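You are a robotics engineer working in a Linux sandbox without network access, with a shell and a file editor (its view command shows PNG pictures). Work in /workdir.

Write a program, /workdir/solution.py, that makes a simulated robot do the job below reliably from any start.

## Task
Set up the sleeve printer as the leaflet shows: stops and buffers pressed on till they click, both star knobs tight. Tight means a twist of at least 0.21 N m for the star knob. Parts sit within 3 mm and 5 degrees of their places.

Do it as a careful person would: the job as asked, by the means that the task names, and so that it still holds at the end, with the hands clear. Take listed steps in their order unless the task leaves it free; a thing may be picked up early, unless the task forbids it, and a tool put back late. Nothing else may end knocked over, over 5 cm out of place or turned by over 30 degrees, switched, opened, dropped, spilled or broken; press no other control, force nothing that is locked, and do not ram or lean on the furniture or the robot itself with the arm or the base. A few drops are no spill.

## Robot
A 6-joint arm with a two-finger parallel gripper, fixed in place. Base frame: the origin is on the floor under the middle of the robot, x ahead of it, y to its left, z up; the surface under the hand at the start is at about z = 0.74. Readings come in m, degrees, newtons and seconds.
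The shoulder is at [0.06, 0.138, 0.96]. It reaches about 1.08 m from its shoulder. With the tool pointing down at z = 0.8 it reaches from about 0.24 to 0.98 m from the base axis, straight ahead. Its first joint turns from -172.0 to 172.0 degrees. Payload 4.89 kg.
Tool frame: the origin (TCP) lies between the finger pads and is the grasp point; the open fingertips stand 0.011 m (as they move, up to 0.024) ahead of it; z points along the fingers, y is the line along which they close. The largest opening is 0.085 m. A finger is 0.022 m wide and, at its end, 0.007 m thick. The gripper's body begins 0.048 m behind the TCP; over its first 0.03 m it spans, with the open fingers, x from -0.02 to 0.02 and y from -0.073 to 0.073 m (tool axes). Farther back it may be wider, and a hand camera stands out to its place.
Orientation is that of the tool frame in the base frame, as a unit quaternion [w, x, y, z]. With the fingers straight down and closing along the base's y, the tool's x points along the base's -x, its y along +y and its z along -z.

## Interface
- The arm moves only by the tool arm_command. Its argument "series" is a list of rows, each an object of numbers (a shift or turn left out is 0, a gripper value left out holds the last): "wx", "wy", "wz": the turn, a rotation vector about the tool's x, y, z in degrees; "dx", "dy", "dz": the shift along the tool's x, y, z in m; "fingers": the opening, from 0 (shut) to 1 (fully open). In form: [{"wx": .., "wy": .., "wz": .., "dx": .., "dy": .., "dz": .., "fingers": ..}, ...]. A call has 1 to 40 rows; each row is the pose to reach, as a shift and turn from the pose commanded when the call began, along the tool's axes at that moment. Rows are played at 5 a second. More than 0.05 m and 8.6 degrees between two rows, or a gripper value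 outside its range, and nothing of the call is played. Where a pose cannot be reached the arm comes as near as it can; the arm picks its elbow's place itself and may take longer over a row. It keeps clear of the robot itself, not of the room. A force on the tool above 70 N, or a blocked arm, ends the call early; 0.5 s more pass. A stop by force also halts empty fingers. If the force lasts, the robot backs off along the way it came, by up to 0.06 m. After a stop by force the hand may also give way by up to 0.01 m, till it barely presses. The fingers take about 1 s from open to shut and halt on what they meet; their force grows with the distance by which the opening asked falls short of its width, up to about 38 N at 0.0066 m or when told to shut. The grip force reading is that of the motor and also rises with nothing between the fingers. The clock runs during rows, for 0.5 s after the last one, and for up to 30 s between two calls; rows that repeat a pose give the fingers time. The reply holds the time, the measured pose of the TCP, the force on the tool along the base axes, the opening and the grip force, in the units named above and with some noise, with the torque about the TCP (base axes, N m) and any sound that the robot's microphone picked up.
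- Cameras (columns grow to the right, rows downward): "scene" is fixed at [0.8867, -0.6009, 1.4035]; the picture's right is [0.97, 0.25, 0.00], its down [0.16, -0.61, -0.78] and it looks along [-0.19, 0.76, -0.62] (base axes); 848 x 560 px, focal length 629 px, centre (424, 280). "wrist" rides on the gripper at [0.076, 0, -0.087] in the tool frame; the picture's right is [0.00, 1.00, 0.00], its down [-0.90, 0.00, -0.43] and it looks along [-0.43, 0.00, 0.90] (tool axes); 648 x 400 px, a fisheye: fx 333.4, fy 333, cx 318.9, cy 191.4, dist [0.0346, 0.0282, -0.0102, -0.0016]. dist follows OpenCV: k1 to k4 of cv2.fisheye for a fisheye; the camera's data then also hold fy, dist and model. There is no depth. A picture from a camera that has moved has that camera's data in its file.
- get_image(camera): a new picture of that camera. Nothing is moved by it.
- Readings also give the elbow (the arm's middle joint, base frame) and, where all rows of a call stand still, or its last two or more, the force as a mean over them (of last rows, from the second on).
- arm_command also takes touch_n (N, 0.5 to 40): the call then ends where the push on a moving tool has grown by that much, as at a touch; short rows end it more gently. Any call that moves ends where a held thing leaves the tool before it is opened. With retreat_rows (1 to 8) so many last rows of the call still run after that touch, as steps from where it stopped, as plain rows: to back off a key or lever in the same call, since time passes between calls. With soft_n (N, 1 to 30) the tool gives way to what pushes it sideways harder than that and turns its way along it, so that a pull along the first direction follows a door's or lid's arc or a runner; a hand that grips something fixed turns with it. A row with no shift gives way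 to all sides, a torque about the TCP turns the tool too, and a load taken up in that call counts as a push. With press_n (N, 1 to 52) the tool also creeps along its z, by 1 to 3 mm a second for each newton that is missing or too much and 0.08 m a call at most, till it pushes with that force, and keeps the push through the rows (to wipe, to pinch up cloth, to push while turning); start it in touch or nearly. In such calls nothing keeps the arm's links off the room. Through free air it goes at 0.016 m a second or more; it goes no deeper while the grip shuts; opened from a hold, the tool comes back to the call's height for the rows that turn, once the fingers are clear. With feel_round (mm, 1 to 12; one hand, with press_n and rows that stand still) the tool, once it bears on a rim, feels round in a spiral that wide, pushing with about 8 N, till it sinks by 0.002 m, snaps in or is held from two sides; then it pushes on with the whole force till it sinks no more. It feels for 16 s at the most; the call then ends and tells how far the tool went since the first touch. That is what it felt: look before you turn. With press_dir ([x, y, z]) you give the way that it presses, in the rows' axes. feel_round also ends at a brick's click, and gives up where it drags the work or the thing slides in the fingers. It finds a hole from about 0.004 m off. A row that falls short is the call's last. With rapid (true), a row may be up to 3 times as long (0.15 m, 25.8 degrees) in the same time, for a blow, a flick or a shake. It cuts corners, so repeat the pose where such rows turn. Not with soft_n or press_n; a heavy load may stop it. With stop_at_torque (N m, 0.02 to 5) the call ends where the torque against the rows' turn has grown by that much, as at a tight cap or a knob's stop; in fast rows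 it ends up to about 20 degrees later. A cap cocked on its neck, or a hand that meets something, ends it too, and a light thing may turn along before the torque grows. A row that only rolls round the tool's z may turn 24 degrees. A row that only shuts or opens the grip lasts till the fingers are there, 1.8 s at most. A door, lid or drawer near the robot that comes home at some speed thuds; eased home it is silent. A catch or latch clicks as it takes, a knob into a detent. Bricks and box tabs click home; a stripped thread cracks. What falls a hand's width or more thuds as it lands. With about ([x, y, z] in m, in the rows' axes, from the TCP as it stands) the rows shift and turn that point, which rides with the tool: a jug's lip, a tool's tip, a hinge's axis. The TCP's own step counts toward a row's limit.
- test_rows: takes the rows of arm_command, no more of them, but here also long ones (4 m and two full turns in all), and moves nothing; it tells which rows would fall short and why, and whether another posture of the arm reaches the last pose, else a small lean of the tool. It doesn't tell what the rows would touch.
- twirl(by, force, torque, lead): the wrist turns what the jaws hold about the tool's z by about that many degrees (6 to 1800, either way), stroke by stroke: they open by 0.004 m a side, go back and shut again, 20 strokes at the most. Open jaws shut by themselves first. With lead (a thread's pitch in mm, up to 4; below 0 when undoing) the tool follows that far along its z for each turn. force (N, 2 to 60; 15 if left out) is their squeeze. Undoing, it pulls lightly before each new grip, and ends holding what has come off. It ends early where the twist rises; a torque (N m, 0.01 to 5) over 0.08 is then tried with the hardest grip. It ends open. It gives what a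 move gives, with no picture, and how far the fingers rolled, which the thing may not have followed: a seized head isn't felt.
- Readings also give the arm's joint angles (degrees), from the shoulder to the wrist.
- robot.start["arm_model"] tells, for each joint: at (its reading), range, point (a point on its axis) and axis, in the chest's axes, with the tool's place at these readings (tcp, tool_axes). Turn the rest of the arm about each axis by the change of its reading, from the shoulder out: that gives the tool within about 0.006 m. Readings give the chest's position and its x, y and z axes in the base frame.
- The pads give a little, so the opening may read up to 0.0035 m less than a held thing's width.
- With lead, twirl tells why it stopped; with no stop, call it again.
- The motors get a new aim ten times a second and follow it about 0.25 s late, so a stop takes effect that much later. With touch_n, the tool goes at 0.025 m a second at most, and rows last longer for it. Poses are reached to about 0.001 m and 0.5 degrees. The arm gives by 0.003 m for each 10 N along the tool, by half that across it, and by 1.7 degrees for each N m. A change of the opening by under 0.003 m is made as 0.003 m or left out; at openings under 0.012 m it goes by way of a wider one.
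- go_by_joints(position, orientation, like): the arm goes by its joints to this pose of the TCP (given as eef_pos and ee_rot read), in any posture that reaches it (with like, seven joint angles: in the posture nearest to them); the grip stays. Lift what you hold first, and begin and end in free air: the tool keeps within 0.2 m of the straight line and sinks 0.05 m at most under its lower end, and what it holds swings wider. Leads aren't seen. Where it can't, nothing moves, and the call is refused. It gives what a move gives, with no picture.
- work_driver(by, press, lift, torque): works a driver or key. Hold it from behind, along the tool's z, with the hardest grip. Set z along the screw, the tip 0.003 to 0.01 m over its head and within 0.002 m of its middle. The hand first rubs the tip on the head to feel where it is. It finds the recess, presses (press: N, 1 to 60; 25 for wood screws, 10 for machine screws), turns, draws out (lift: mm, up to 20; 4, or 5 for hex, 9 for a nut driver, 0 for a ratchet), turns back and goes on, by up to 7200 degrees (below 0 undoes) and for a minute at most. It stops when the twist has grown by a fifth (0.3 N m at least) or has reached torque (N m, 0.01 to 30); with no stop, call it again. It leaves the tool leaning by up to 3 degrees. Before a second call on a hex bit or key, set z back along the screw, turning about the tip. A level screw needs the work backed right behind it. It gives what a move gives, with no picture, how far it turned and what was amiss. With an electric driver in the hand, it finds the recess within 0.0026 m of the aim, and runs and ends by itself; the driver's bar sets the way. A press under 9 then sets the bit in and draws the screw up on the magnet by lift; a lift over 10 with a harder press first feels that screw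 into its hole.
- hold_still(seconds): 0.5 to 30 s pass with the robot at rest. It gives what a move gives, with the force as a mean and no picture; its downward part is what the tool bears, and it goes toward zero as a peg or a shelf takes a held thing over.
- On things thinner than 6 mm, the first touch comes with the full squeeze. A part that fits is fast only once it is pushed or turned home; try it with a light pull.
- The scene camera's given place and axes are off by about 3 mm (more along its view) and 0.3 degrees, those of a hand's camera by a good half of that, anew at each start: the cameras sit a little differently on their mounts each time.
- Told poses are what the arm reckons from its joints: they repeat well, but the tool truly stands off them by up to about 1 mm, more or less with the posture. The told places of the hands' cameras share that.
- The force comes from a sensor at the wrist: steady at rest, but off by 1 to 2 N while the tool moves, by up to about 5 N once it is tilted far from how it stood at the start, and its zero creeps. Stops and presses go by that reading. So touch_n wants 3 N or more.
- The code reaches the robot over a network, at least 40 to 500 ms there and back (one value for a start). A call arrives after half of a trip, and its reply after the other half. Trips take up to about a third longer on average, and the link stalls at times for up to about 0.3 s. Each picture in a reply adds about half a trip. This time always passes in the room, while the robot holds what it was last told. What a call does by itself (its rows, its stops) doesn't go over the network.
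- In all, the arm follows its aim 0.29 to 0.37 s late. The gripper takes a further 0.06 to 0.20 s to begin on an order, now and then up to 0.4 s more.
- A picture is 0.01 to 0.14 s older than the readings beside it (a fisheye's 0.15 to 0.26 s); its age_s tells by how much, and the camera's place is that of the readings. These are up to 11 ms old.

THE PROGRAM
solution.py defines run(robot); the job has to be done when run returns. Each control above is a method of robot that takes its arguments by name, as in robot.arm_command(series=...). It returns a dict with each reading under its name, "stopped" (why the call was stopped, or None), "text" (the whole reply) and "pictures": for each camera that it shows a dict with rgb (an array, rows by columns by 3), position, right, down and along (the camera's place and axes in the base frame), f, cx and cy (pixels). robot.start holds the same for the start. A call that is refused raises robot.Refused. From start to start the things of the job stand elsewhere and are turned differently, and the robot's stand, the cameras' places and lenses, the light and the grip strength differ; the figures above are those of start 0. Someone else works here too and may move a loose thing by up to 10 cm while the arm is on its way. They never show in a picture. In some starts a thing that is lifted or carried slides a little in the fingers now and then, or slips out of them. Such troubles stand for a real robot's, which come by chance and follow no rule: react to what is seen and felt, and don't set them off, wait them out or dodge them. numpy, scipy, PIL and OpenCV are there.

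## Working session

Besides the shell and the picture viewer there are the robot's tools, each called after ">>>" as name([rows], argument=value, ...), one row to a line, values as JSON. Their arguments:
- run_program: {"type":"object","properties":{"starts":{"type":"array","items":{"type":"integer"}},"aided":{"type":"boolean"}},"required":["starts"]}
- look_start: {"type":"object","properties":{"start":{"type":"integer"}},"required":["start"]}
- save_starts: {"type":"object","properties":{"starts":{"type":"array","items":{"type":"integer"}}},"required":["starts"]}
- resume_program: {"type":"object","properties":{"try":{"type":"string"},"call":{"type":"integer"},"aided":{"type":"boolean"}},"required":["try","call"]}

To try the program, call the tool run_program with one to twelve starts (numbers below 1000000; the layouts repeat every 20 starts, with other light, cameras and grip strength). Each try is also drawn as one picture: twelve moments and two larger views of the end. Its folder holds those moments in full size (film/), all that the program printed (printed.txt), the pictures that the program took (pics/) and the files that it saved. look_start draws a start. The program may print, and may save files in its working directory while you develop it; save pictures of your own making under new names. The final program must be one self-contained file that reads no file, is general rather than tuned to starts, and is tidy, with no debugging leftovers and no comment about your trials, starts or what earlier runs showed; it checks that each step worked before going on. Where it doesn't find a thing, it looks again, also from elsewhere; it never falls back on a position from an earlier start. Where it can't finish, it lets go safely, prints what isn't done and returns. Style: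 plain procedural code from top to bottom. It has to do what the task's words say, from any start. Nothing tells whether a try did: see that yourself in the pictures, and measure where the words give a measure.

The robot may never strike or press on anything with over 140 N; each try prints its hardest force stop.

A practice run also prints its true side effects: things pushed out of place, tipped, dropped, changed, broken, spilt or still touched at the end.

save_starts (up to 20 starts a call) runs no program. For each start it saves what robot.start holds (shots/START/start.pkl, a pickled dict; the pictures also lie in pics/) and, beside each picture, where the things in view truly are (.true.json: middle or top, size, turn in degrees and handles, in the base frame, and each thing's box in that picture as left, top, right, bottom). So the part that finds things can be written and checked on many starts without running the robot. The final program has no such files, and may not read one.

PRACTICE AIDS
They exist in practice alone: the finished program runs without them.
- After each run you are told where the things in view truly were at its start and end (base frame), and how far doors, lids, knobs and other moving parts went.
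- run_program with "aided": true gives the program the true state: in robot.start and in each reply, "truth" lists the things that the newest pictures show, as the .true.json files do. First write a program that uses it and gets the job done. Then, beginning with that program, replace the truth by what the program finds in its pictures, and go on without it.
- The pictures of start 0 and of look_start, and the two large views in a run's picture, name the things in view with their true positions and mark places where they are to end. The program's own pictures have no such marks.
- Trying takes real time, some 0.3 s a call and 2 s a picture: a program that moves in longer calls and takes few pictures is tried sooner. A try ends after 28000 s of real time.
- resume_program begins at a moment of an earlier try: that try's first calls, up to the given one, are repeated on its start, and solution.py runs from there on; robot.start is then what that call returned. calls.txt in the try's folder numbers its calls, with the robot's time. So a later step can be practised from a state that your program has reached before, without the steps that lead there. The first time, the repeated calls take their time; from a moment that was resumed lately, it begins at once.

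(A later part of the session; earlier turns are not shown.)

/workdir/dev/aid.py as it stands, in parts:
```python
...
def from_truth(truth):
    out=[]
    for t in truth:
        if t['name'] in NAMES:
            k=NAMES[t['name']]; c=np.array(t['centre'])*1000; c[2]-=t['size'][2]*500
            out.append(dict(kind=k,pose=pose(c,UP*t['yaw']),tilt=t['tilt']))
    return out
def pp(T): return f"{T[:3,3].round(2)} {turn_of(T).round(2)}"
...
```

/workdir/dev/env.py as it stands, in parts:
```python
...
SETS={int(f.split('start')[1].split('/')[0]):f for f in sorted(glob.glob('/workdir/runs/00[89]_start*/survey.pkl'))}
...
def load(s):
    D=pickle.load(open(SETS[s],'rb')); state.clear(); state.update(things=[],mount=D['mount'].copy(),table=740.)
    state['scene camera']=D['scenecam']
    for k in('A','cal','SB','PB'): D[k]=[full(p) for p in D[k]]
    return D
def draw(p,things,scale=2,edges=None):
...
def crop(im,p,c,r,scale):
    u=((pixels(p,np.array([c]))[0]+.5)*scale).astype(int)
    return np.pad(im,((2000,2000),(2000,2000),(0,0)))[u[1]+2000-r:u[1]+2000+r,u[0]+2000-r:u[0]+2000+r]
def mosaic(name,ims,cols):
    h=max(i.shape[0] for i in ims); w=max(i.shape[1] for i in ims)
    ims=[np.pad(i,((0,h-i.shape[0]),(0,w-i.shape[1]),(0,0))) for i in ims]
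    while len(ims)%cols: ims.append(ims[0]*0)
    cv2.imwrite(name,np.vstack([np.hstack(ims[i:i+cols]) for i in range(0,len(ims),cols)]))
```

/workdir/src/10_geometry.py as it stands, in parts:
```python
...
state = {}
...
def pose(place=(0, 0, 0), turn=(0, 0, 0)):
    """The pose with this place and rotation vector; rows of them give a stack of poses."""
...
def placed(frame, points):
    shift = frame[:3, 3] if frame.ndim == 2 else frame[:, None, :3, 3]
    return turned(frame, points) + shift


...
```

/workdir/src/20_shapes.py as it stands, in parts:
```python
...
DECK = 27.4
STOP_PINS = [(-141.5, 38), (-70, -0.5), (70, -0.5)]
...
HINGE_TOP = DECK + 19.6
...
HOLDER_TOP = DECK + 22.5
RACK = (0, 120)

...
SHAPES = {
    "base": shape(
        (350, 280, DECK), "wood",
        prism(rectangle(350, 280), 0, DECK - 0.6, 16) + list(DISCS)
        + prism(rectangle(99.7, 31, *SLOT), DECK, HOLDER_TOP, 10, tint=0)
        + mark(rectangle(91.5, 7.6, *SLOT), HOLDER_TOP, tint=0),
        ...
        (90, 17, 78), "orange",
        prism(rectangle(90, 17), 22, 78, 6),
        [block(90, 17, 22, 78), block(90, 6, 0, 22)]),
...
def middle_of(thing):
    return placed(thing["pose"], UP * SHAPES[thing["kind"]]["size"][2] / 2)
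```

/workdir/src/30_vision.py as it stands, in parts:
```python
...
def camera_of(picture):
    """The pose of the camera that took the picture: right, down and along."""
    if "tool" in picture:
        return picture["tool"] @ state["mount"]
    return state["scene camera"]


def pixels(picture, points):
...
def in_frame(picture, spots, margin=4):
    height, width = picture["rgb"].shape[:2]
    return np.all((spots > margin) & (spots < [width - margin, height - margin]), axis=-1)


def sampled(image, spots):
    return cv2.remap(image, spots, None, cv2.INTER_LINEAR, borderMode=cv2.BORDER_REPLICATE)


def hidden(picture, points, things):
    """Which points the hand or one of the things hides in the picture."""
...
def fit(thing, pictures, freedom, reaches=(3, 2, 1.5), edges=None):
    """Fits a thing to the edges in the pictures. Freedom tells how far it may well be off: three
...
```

```bash
cd /workdir; cat > dev/t2.py <<'E'
exec(open('/workdir/dev/env.py').read())
ims=[]
for s in (2,17):
    D=load(s); W=from_truth(D['truth']); state['things']=W
    for t in W:
        if t['kind'] in('screen','bed','pack','squeegee','parts board','screen board'):
            pics=D['SB'] if t['kind'] in('screen','bed','screen board') else D['PB']
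            f=fit(t,pics,(3,3,3,3,3,3),(8,5,3,2,1.5)); print(s,t['kind'],pp(t['pose']),pp(f['pose']),np.round(f['shares'],2),f['counts']); t['pose']=f['pose']
    p=D['SB'][1 if s==2 else 2]; ims.append(draw(p,[t for t in W if t['kind'] in('screen','bed','screen board')],1.4))
    p=D['PB'][1 if s==2 else 0]; ims.append(draw(p,[t for t in W if t['kind'] in('pack','squeegee','parts board','knob','plate')],1.4))
mosaic('v/a.png',ims,2)
print([t for t in D['truth'] if 'leaf' in t['name'] or 'board' in t['name']])
E
python3 dev/t2.py
```

```text
2 bed [457. 244. 746.] [ 0.  0. 33.] [457.09 244.34 746.52] [-0.01  0.06 32.52] [0.73 0.86 0.93] [149, 158, 119]
2 screen [336. 396. 746.] [  -0.   -0. -136.] [337.29 395.69 746.2 ] [   1.79   -5.37 -135.71] [0.95 0.96 0.86] [216, 221, 215]
2 squeegee [928. -77. 749.] [  0.   0. -43.] [931.17 -74.02 747.18] [  1.45  -0.76 -43.66] [0.48 0.94 0.75] [69, 51, 80]
2 pack [1008. -244.  746.] [ 0.  0. 18.] [1008.29 -244.34  745.93] [-1.48 -0.27 17.11] [0.91 0.93 1.  ] [107, 122, 79]
2 screen board [395. 277. 740.] [  0.   0. -48.] [394.93 277.87 738.92] [ -0.03  -0.43 -48.3 ] [0.92 0.85 0.7 ] [61, 67, 69]
2 parts board [ 886.  -202.   739.5] [  0.   0. -43.] [ 887.4  -201.31  738.98] [  0.6    0.36 -43.38] [0.68 0.8  0.68] [109, 106, 101]
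17 bed [293. 306. 746.] [ 0.  0. 42.] [293.56 305.84 745.28] [-1.14 -0.62 42.35] [0.99 0.98 0.97] [112, 124, 144]
17 screen [114. 453. 746.] [  0.   0. 164.] [113.75 452.82 745.34] [ -1.85   1.81 163.77] [0.95 0.99 0.92] [222, 227, 133]
17 squeegee [756.  20. 749.] [  0.   0. -46.] [757.61  22.37 746.81] [  1.19  -0.86 -45.69] [0.46 0.9  0.78] [69, 50, 78]
17 pack [ 757. -180.  746.] [ 0.  0. 44.] [ 756.63 -179.69  745.62] [-1.49 -0.55 44.51] [0.94 0.95 1.  ] [115, 113, 82]
17 parts board [ 709.  -103.   739.5] [  0.   0. -46.] [ 709.37 -102.8   739.3 ] [ -0.17   0.05 -45.37] [0.6  0.7  0.77] [112, 98, 102]
17 screen board [232. 375. 740.] [  0.   0. -48.] [231.56 374.23 738.86] [  0.09   0.21 -47.54] [0.85 0.67 0.81] [80, 76, 63]
[{'name': 'printer leaflet', 'centre': [0.644, 0.44, 0.873], 'size': [0.42, 0.193, 0.265], 'yaw': -50.0, 'tilt': 0, 'foot_top_z': [0.74, 1.005]}, {'name': 'press parts board', 'centre': [0.709, -0.103, 0.754], 'size': [0.245, 0.31, 0.029], 'yaw': -46.0, 'tilt': 0, 'foot_top_z': [0.74, 0.769]}, {'name': 'screen board', 'centre': [0.232, 0.375, 0.743], 'size': [0.255, 0.33, 0.006], 'yaw': -48.0, 'tilt': 0, 'foot_top_z': [0.74, 0.746]}]
```

View /workdir/v/a.png

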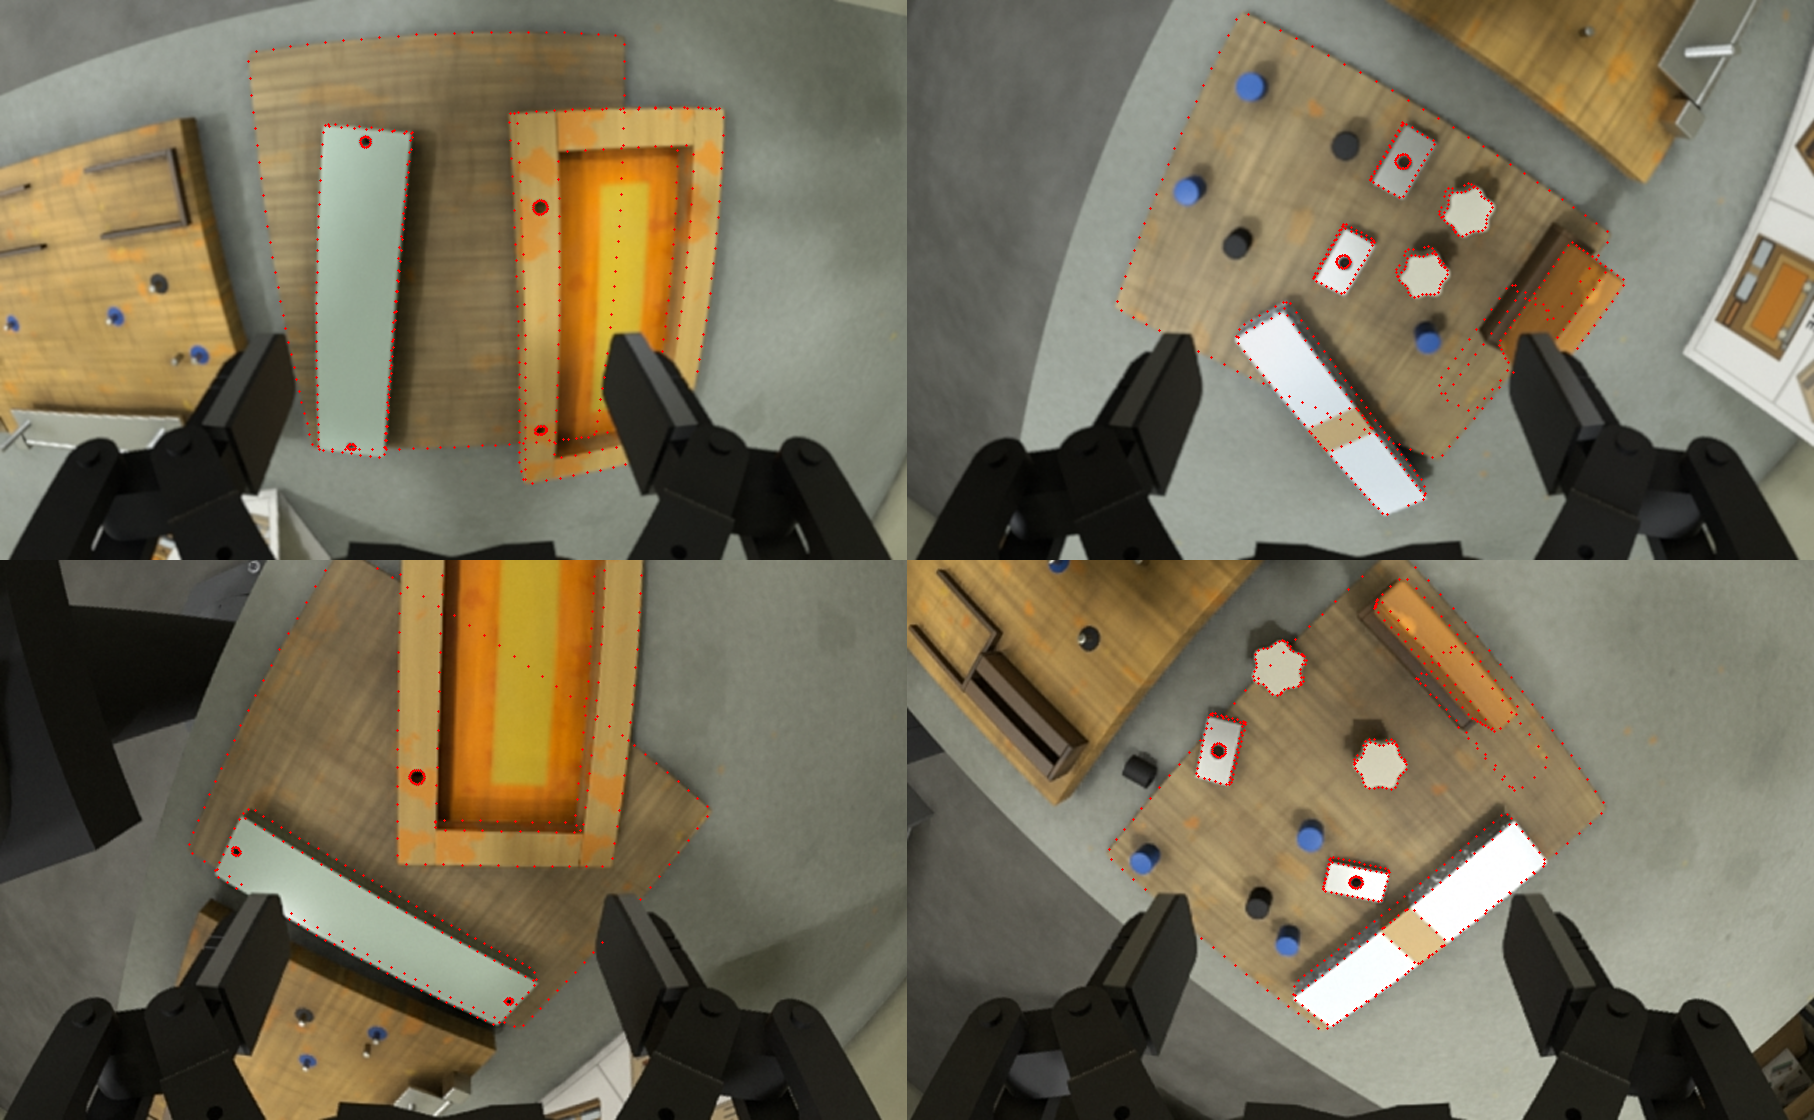

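```bash
cd /workdir; sed -i 's/^RACK = (0, 120)/RACK = (-55, 120)/' src/20_shapes.py; cat > dev/t2.py <<'E'
exec(open('/workdir/dev/env.py').read())
ims=[]
for s in (17,8):
    D=load(s); W=from_truth(D['truth']); state['things']=W
    t=[t for t in W if t['kind']=='squeegee'][0]; pb=[t for t in W if t['kind']=='parts board'][0]
    f=fit(pb,D['PB'],(3,3,0,0,0,3),(4,3,2)); t['pose']=f['pose']@pose([*RACK,9.5])
    c=middle_of(t)
    sc=[(norm(camera_of(p)[:3,3]-c),i,p) for i,p in enumerate(D['PB']+D['cal']+D['A']) if in_frame(p,pixels(p,c[None]),40)[0] and not hidden(p,c[None],[])[0]]
    for d,i,p in sorted(sc)[:4]:
        k=d/75; ims.append(crop(draw(p,[t],k),p,c,230,k))
mosaic('v/a.png',ims,4)
E
python3 dev/t2.py
```

```text
(no output)
```

View /workdir/v/a.png

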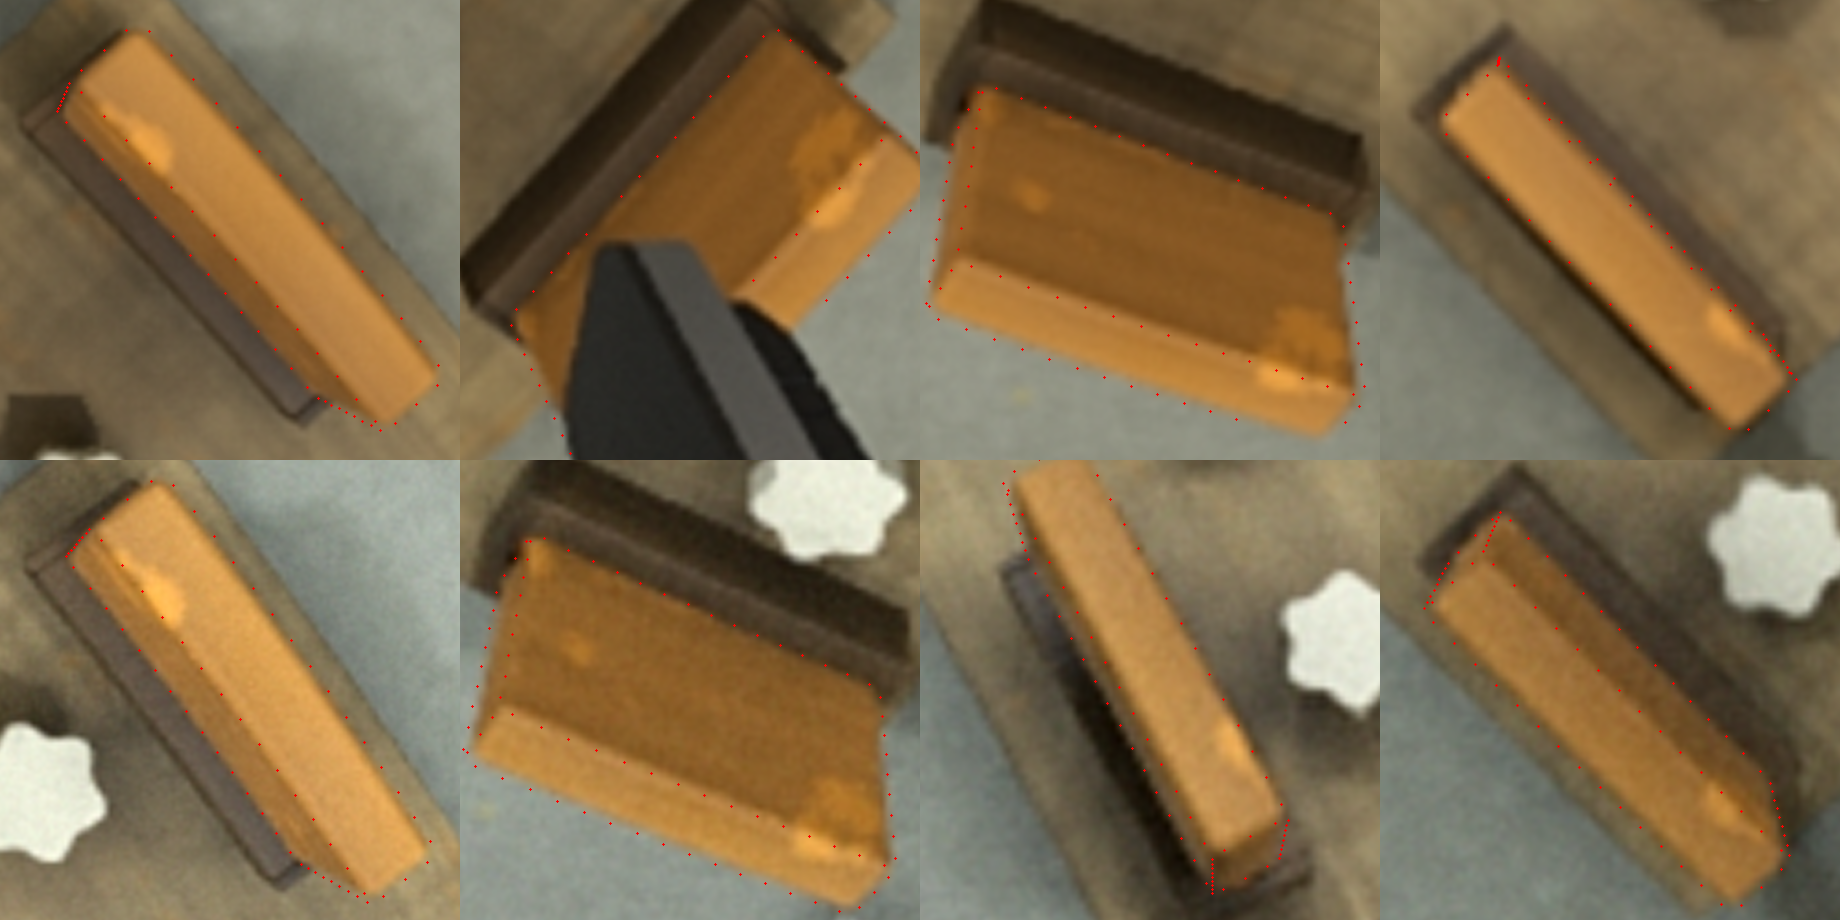

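```bash
cd /workdir; sed -i 's/prism(rectangle(90, 17), 22, 78, 6),/prism(rectangle(88.5, 15.8), 22.5, 77.3, 6),/' src/20_shapes.py; cat > dev/t3.py <<'E'
exec(open('/workdir/dev/env.py').read())
from collections import defaultdict
C=defaultdict(list); REF={}
spots={'bed':[(x,y,18) for x in(-100,-50,0,50,100) for y in(-15,15)],'stop':[(0,0,19),(0,0,10)],'buffer':[(0,0,20),(0,0,10)],'knob':[(0,0,24),(7,0,24),(-7,0,24)],
 'plate':[(14,0,9),(-14,0,9)],'pack':[(x,0,20) for x in(-80,-40,40,80)],'squeegee':[(x,0,z) for x in(-30,0,30) for z in(50,77)],'screen':[(x,y,22) for x in(-130,-50,0,50,130) for y in(-62,62)],
 'mesh':[(x,y,1) for x in(-80,0,80) for y in(-25,0,25)],'parts board':[(x,y,6) for x in(-100,-50,0,50) for y in(-130,-60,0,60)],'screen board':[(x,y,6) for x in(-100,-50,0,50,100) for y in(-130,-60,0,60,130)],
 'base':[(x,y,DECK) for x in(-150,-90,-30,30,90,150) for y in(-50,20,60)],'disc':[(x+5,y,DECK) for x,y in STOP_PINS],'table':[(x,y,0) for x in(-100,0,100) for y in(165,175)],'rack':[(RACK[0]+x,RACK[1]-12,28) for x in (-30,0,30)],'hinge':[(x,100,HINGE_TOP) for x in(-50,0,50)]}
own={'mesh':'screen','disc':'base','table':'base','rack':'parts board','hinge':'base'}
for s in SETS:
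    D=load(s); W=from_truth(D['truth']); state['things']=W
    for t in W:
        k=t['kind']
        if k=='base': t['pose']=D['base']
        elif t['tilt']<15:
            f=fit(t,D['SB'] if k in('screen','bed','screen board') else D['PB'],(3,3,3,3,3,3) if t['tilt'] else (2,2,0,0,0,2),(8,5,3,2,1.5) if t['tilt'] else (3,2)); t['pose']=f['pose']; t['share']=f['share']
        else: t['pose'][2,3]-=0
    REF[s]=W
    for name,P in spots.items():
        for t in W:
            if t['kind']==own.get(name,name) and t['tilt']<15:
                for p in D['A']+D['PB']+D['SB']:
                    X=placed(t['pose'],np.array(P,float)); u=pixels(p,X); ok=in_frame(p,u)&~hidden(p,X,[o for o in W if o is not t])&(norm(X-camera_of(p)[:3,3],axis=1)<520)
                    if ok.any(): C[name]+=list(sampled(p['smooth'],u[ok][None])[0])
pickle.dump(REF,open('dev/ref.pkl','wb'))
for k,v in C.items():
    v=np.array(v); h=cv2.cvtColor(v[None].astype(np.float32)/255,cv2.COLOR_RGB2HSV)[0]
    q=lambda a:np.percentile(a,[2,10,50,90,98])
    print(f"{k:13s}{len(v):5d} H",q(h[:,0]).round(0),'S',q(h[:,1]),'V',q(h[:,2]),'r/g',q(v[:,0]/v[:,1]),'b/g',q(v[:,2]/v[:,1]))
for k in SHAPES: print(k,np.percentile([t['share'] for W in REF.values() for t in W if t['kind']==k and 'share' in t] or [0],[0,10,50]))
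E
time python3 dev/t3.py
```

```text
bed            898 H [ 64.  66. 101. 123. 136.] S [0.07 0.1  0.12 0.18 0.22] V [0.52 0.57 0.67 0.82 0.89] r/g [0.88 0.9  0.92 0.98 0.99] b/g [0.78 0.82 0.88 0.91 0.94]
stop           438 H [217. 218. 219. 220. 221.] S [0.42 0.49 0.59 0.67 0.69] V [0.53 0.58 0.69 0.8  0.85] r/g [0.55 0.58 0.66 0.75 0.81] b/g [1.4  1.47 1.62 1.74 1.78]
buffer         264 H [ 26.  34.  89. 205. 271.] S [0.01 0.02 0.05 0.17 0.19] V [0.13 0.16 0.21 0.24 0.28] r/g [0.95 0.96 0.99 1.08 1.1 ] b/g [0.88 0.9  0.97 1.02 1.03]
knob           485 H [39. 42. 53. 67. 76.] S [0.04 0.07 0.11 0.22 0.25] V [0.74 0.78 0.89 0.99 1.  ] r/g [0.98 0.99 1.01 1.08 1.09] b/g [0.82 0.84 0.89 0.93 0.96]
plate          326 H [ 34.  40.  59. 137. 231.] S [0.   0.02 0.08 0.21 0.28] V [0.39 0.46 0.69 0.96 1.  ] r/g [0.96 0.98 1.   1.07 1.09] b/g [0.78 0.83 0.93 0.99 1.  ]
pack           295 H [ 28.  41. 185. 226. 343.] S [0.   0.   0.03 0.07 0.09] V [0.78 0.86 0.96 1.   1.  ] r/g [0.94 0.95 0.99 1.01 1.04] b/g [0.93 0.96 1.   1.02 1.02]
squeegee       420 H [29. 30. 32. 34. 35.] S [0.57 0.61 0.67 0.76 0.8 ] V [0.38 0.5  0.7  0.81 0.86] r/g [1.34 1.37 1.44 1.57 1.68] b/g [0.33 0.37 0.47 0.55 0.57]
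screen         815 H [31. 33. 39. 42. 43.] S [0.49 0.51 0.55 0.71 0.75] V [0.55 0.6  0.72 0.82 0.89] r/g [1.17 1.18 1.23 1.46 1.55] b/g [0.38 0.42 0.55 0.59 0.61]
mesh           781 H [28. 30. 40. 48. 49.] S [0.61 0.72 0.8  0.93 0.96] V [0.58 0.64 0.79 0.88 0.96] r/g [1.16 1.18 1.37 1.76 1.88] b/g [0.07 0.13 0.26 0.37 0.51]
parts board   1132 H [34. 35. 39. 42. 44.] S [0.2  0.32 0.39 0.46 0.5 ] V [0.3  0.43 0.57 0.67 0.72] r/g [1.07 1.11 1.15 1.23 1.27] b/g [0.63 0.66 0.71 0.76 0.86]
screen board  1407 H [27. 30. 38. 44. 48.] S [0.33 0.38 0.48 0.9  0.96] V [0.23 0.31 0.48 0.79 0.88] r/g [1.11 1.14 1.2  1.79 1.92] b/g [0.06 0.19 0.64 0.71 0.75]
base          1227 H [34. 35. 38. 40. 41.] S [0.47 0.5  0.56 0.64 0.7 ] V [0.4  0.52 0.67 0.78 0.84] r/g [1.19 1.21 1.26 1.36 1.43] b/g [0.43 0.49 0.55 0.61 0.64]
disc           193 H [191. 219. 222. 232. 269.] S [0.02 0.12 0.47 0.59 0.64] V [0.22 0.3  0.46 0.61 0.69] r/g [0.62 0.68 0.79 1.   1.06] b/g [1.   1.12 1.49 1.65 1.71]
table          369 H [40. 45. 64. 86. 96.] S [0.06 0.08 0.12 0.22 0.32] V [0.28 0.37 0.49 0.58 0.63] r/g [0.95 0.96 0.99 1.06 1.11] b/g [0.74 0.82 0.88 0.93 0.94]
rack           239 H [27. 28. 31. 33. 34.] S [0.23 0.28 0.43 0.51 0.55] V [0.22 0.26 0.32 0.4  0.45] r/g [1.13 1.17 1.26 1.32 1.38] b/g [0.61 0.65 0.72 0.84 0.87]
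hinge          189 H [ 39.  42.  56.  84. 138.] S [0.01 0.03 0.14 0.25 0.29] V [0.35 0.4  0.53 0.86 0.96] r/g [0.97 0.98 1.01 1.08 1.1 ] b/g [0.77 0.79 0.87 0.97 0.99]
base [0. 0. 0.]
bed [0.79 0.83 0.89]
stop [0.87 0.91 0.94]
buffer [0.84 0.87 0.91]
screen [0.88 0.9  0.93]
plate [0.75 0.78 0.86]
knob [0.78 0.84 0.88]
pack [0.76 0.82 0.93]
squeegee [0.7  0.74 0.85]
parts board [0.7  0.76 0.83]
screen board [0.57 0.59 0.67]
real	0m20.381s
user	0m19.964s
sys	0m0.457s
```

```bash
cd /workdir; cat > dev/t4.py <<'E'
src=open('/workdir/dev/t3.py').read()
exec(src[:src.index('for s in SETS')])
REF=pickle.load(open('dev/ref.pkl','rb'))
for s in SETS:
    D=load(s); W=REF[s]
    px=np.concatenate([p['rgb'][:230:4,::4].reshape(-1,3) for p in D['A']]); m=px.max(1)
    grey=np.median(px[(px.min(1)>0.7*m)&(m>90)&(m<180)],axis=0); print(s,grey,end='; ')
    for name,P in spots.items():
        for t in W:
            if t['kind']==own.get(name,name) and t['tilt']<15:
                for p in D['A']+D['PB']+D['SB']:
                    X=placed(t['pose'],np.array(P,float)); u=pixels(p,X); ok=in_frame(p,u)&~hidden(p,X,[o for o in W if o is not t])&(norm(X-camera_of(p)[:3,3],axis=1)<520)
                    if ok.any(): C[name]+=list(sampled(p['smooth'],u[ok][None])[0]/grey)
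print()
for k,v in C.items():
    v=np.log(np.array(v)+0.04)
    q=lambda a:np.percentile(a,[2,10,50,90,98])
    print(f"{k:13s} r",q(v[:,0]-v[:,1]),'b',q(v[:,2]-v[:,1]),'g',q(v[:,1]))
E
time python3 dev/t4.py
```

```text
0 [119. 116. 103.]; 1 [115. 108.  88.]; 10 [119. 122. 107.]; 11 [125. 122. 104.]; 12 [122. 123. 110.]; 14 [113. 105.  88.]; 15 [118. 116. 107.]; 2 [119. 122. 108.]; 4 [113. 115. 103.]; 5 [116. 116.  99.]; 8 [125. 129. 117.]; 9 [125. 124. 106.]; 16 [122. 122. 108.]; 17 [132. 133. 116.]; 18 [125. 128. 115.]; 27 [116. 119. 107.]; 
bed           r [-0.09 -0.09 -0.08 -0.07 -0.04] b [-0.05 -0.04 -0.01  0.03  0.05] g [0.15 0.23 0.39 0.55 0.64]
stop          r [-0.55 -0.51 -0.39 -0.28 -0.22] b [0.45 0.52 0.6  0.65 0.67] g [-0.34 -0.23 -0.05  0.1   0.2 ]
buffer        r [-0.03 -0.02 -0.    0.02  0.03] b [0.04 0.06 0.09 0.12 0.13] g [-1.1  -0.97 -0.72 -0.59 -0.51]
knob          r [-0.01  0.    0.02  0.03  0.03] b [-0.03 -0.01  0.01  0.04  0.08] g [0.39 0.51 0.63 0.74 0.79]
plate         r [-0.02 -0.01  0.    0.02  0.03] b [-0.08 -0.05  0.06  0.11  0.15] g [-0.17  0.02  0.4   0.72  0.78]
pack          r [-0.05 -0.04 -0.02  0.01  0.03] b [0.08 0.1  0.12 0.15 0.18] g [0.51 0.61 0.71 0.8  0.86]
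squeegee      r [0.31 0.32 0.35 0.43 0.45] b [-0.89 -0.79 -0.58 -0.46 -0.41] g [-0.56 -0.32  0.07  0.23  0.29]
screen        r [0.17 0.18 0.2  0.37 0.4 ] b [-0.76 -0.71 -0.45 -0.4  -0.37] g [-0.11  0.01  0.23  0.37  0.44]
mesh          r [0.16 0.17 0.3  0.55 0.57] b [-2.14 -1.72 -1.14 -0.84 -0.52] g [-0.24 -0.07  0.19  0.4   0.48]
parts board   r [0.08 0.12 0.14 0.16 0.18] b [-0.28 -0.26 -0.21 -0.15 -0.03] g [-0.51 -0.18  0.07  0.25  0.32]
screen board  r [0.12 0.14 0.17 0.55 0.59] b [-2.08 -1.38 -0.29 -0.21 -0.16] g [-0.96 -0.57 -0.16  0.22  0.41]
base          r [0.19 0.2  0.22 0.27 0.33] b [-0.66 -0.53 -0.44 -0.36 -0.32] g [-0.39 -0.11  0.15  0.31  0.39]
disc          r [-0.43 -0.38 -0.23 -0.01  0.05] b [0.13 0.22 0.51 0.59 0.63] g [-0.93 -0.65 -0.36 -0.01  0.31]
table         r [-0.02 -0.02 -0.01  0.02  0.08] b [-0.16 -0.06  0.    0.04  0.06] g [-0.44 -0.25  0.05  0.22  0.3 ]
rack          r [0.12 0.15 0.22 0.25 0.26] b [-0.28 -0.26 -0.19 -0.04 -0.01] g [-0.9  -0.77 -0.56 -0.27 -0.14]
hinge         r [-0.01 -0.    0.01  0.02  0.03] b [-0.11 -0.08 -0.02  0.09  0.12] g [-0.26 -0.13  0.13  0.6   0.75]
real	0m7.886s
user	0m7.682s
sys	0m0.315s
```

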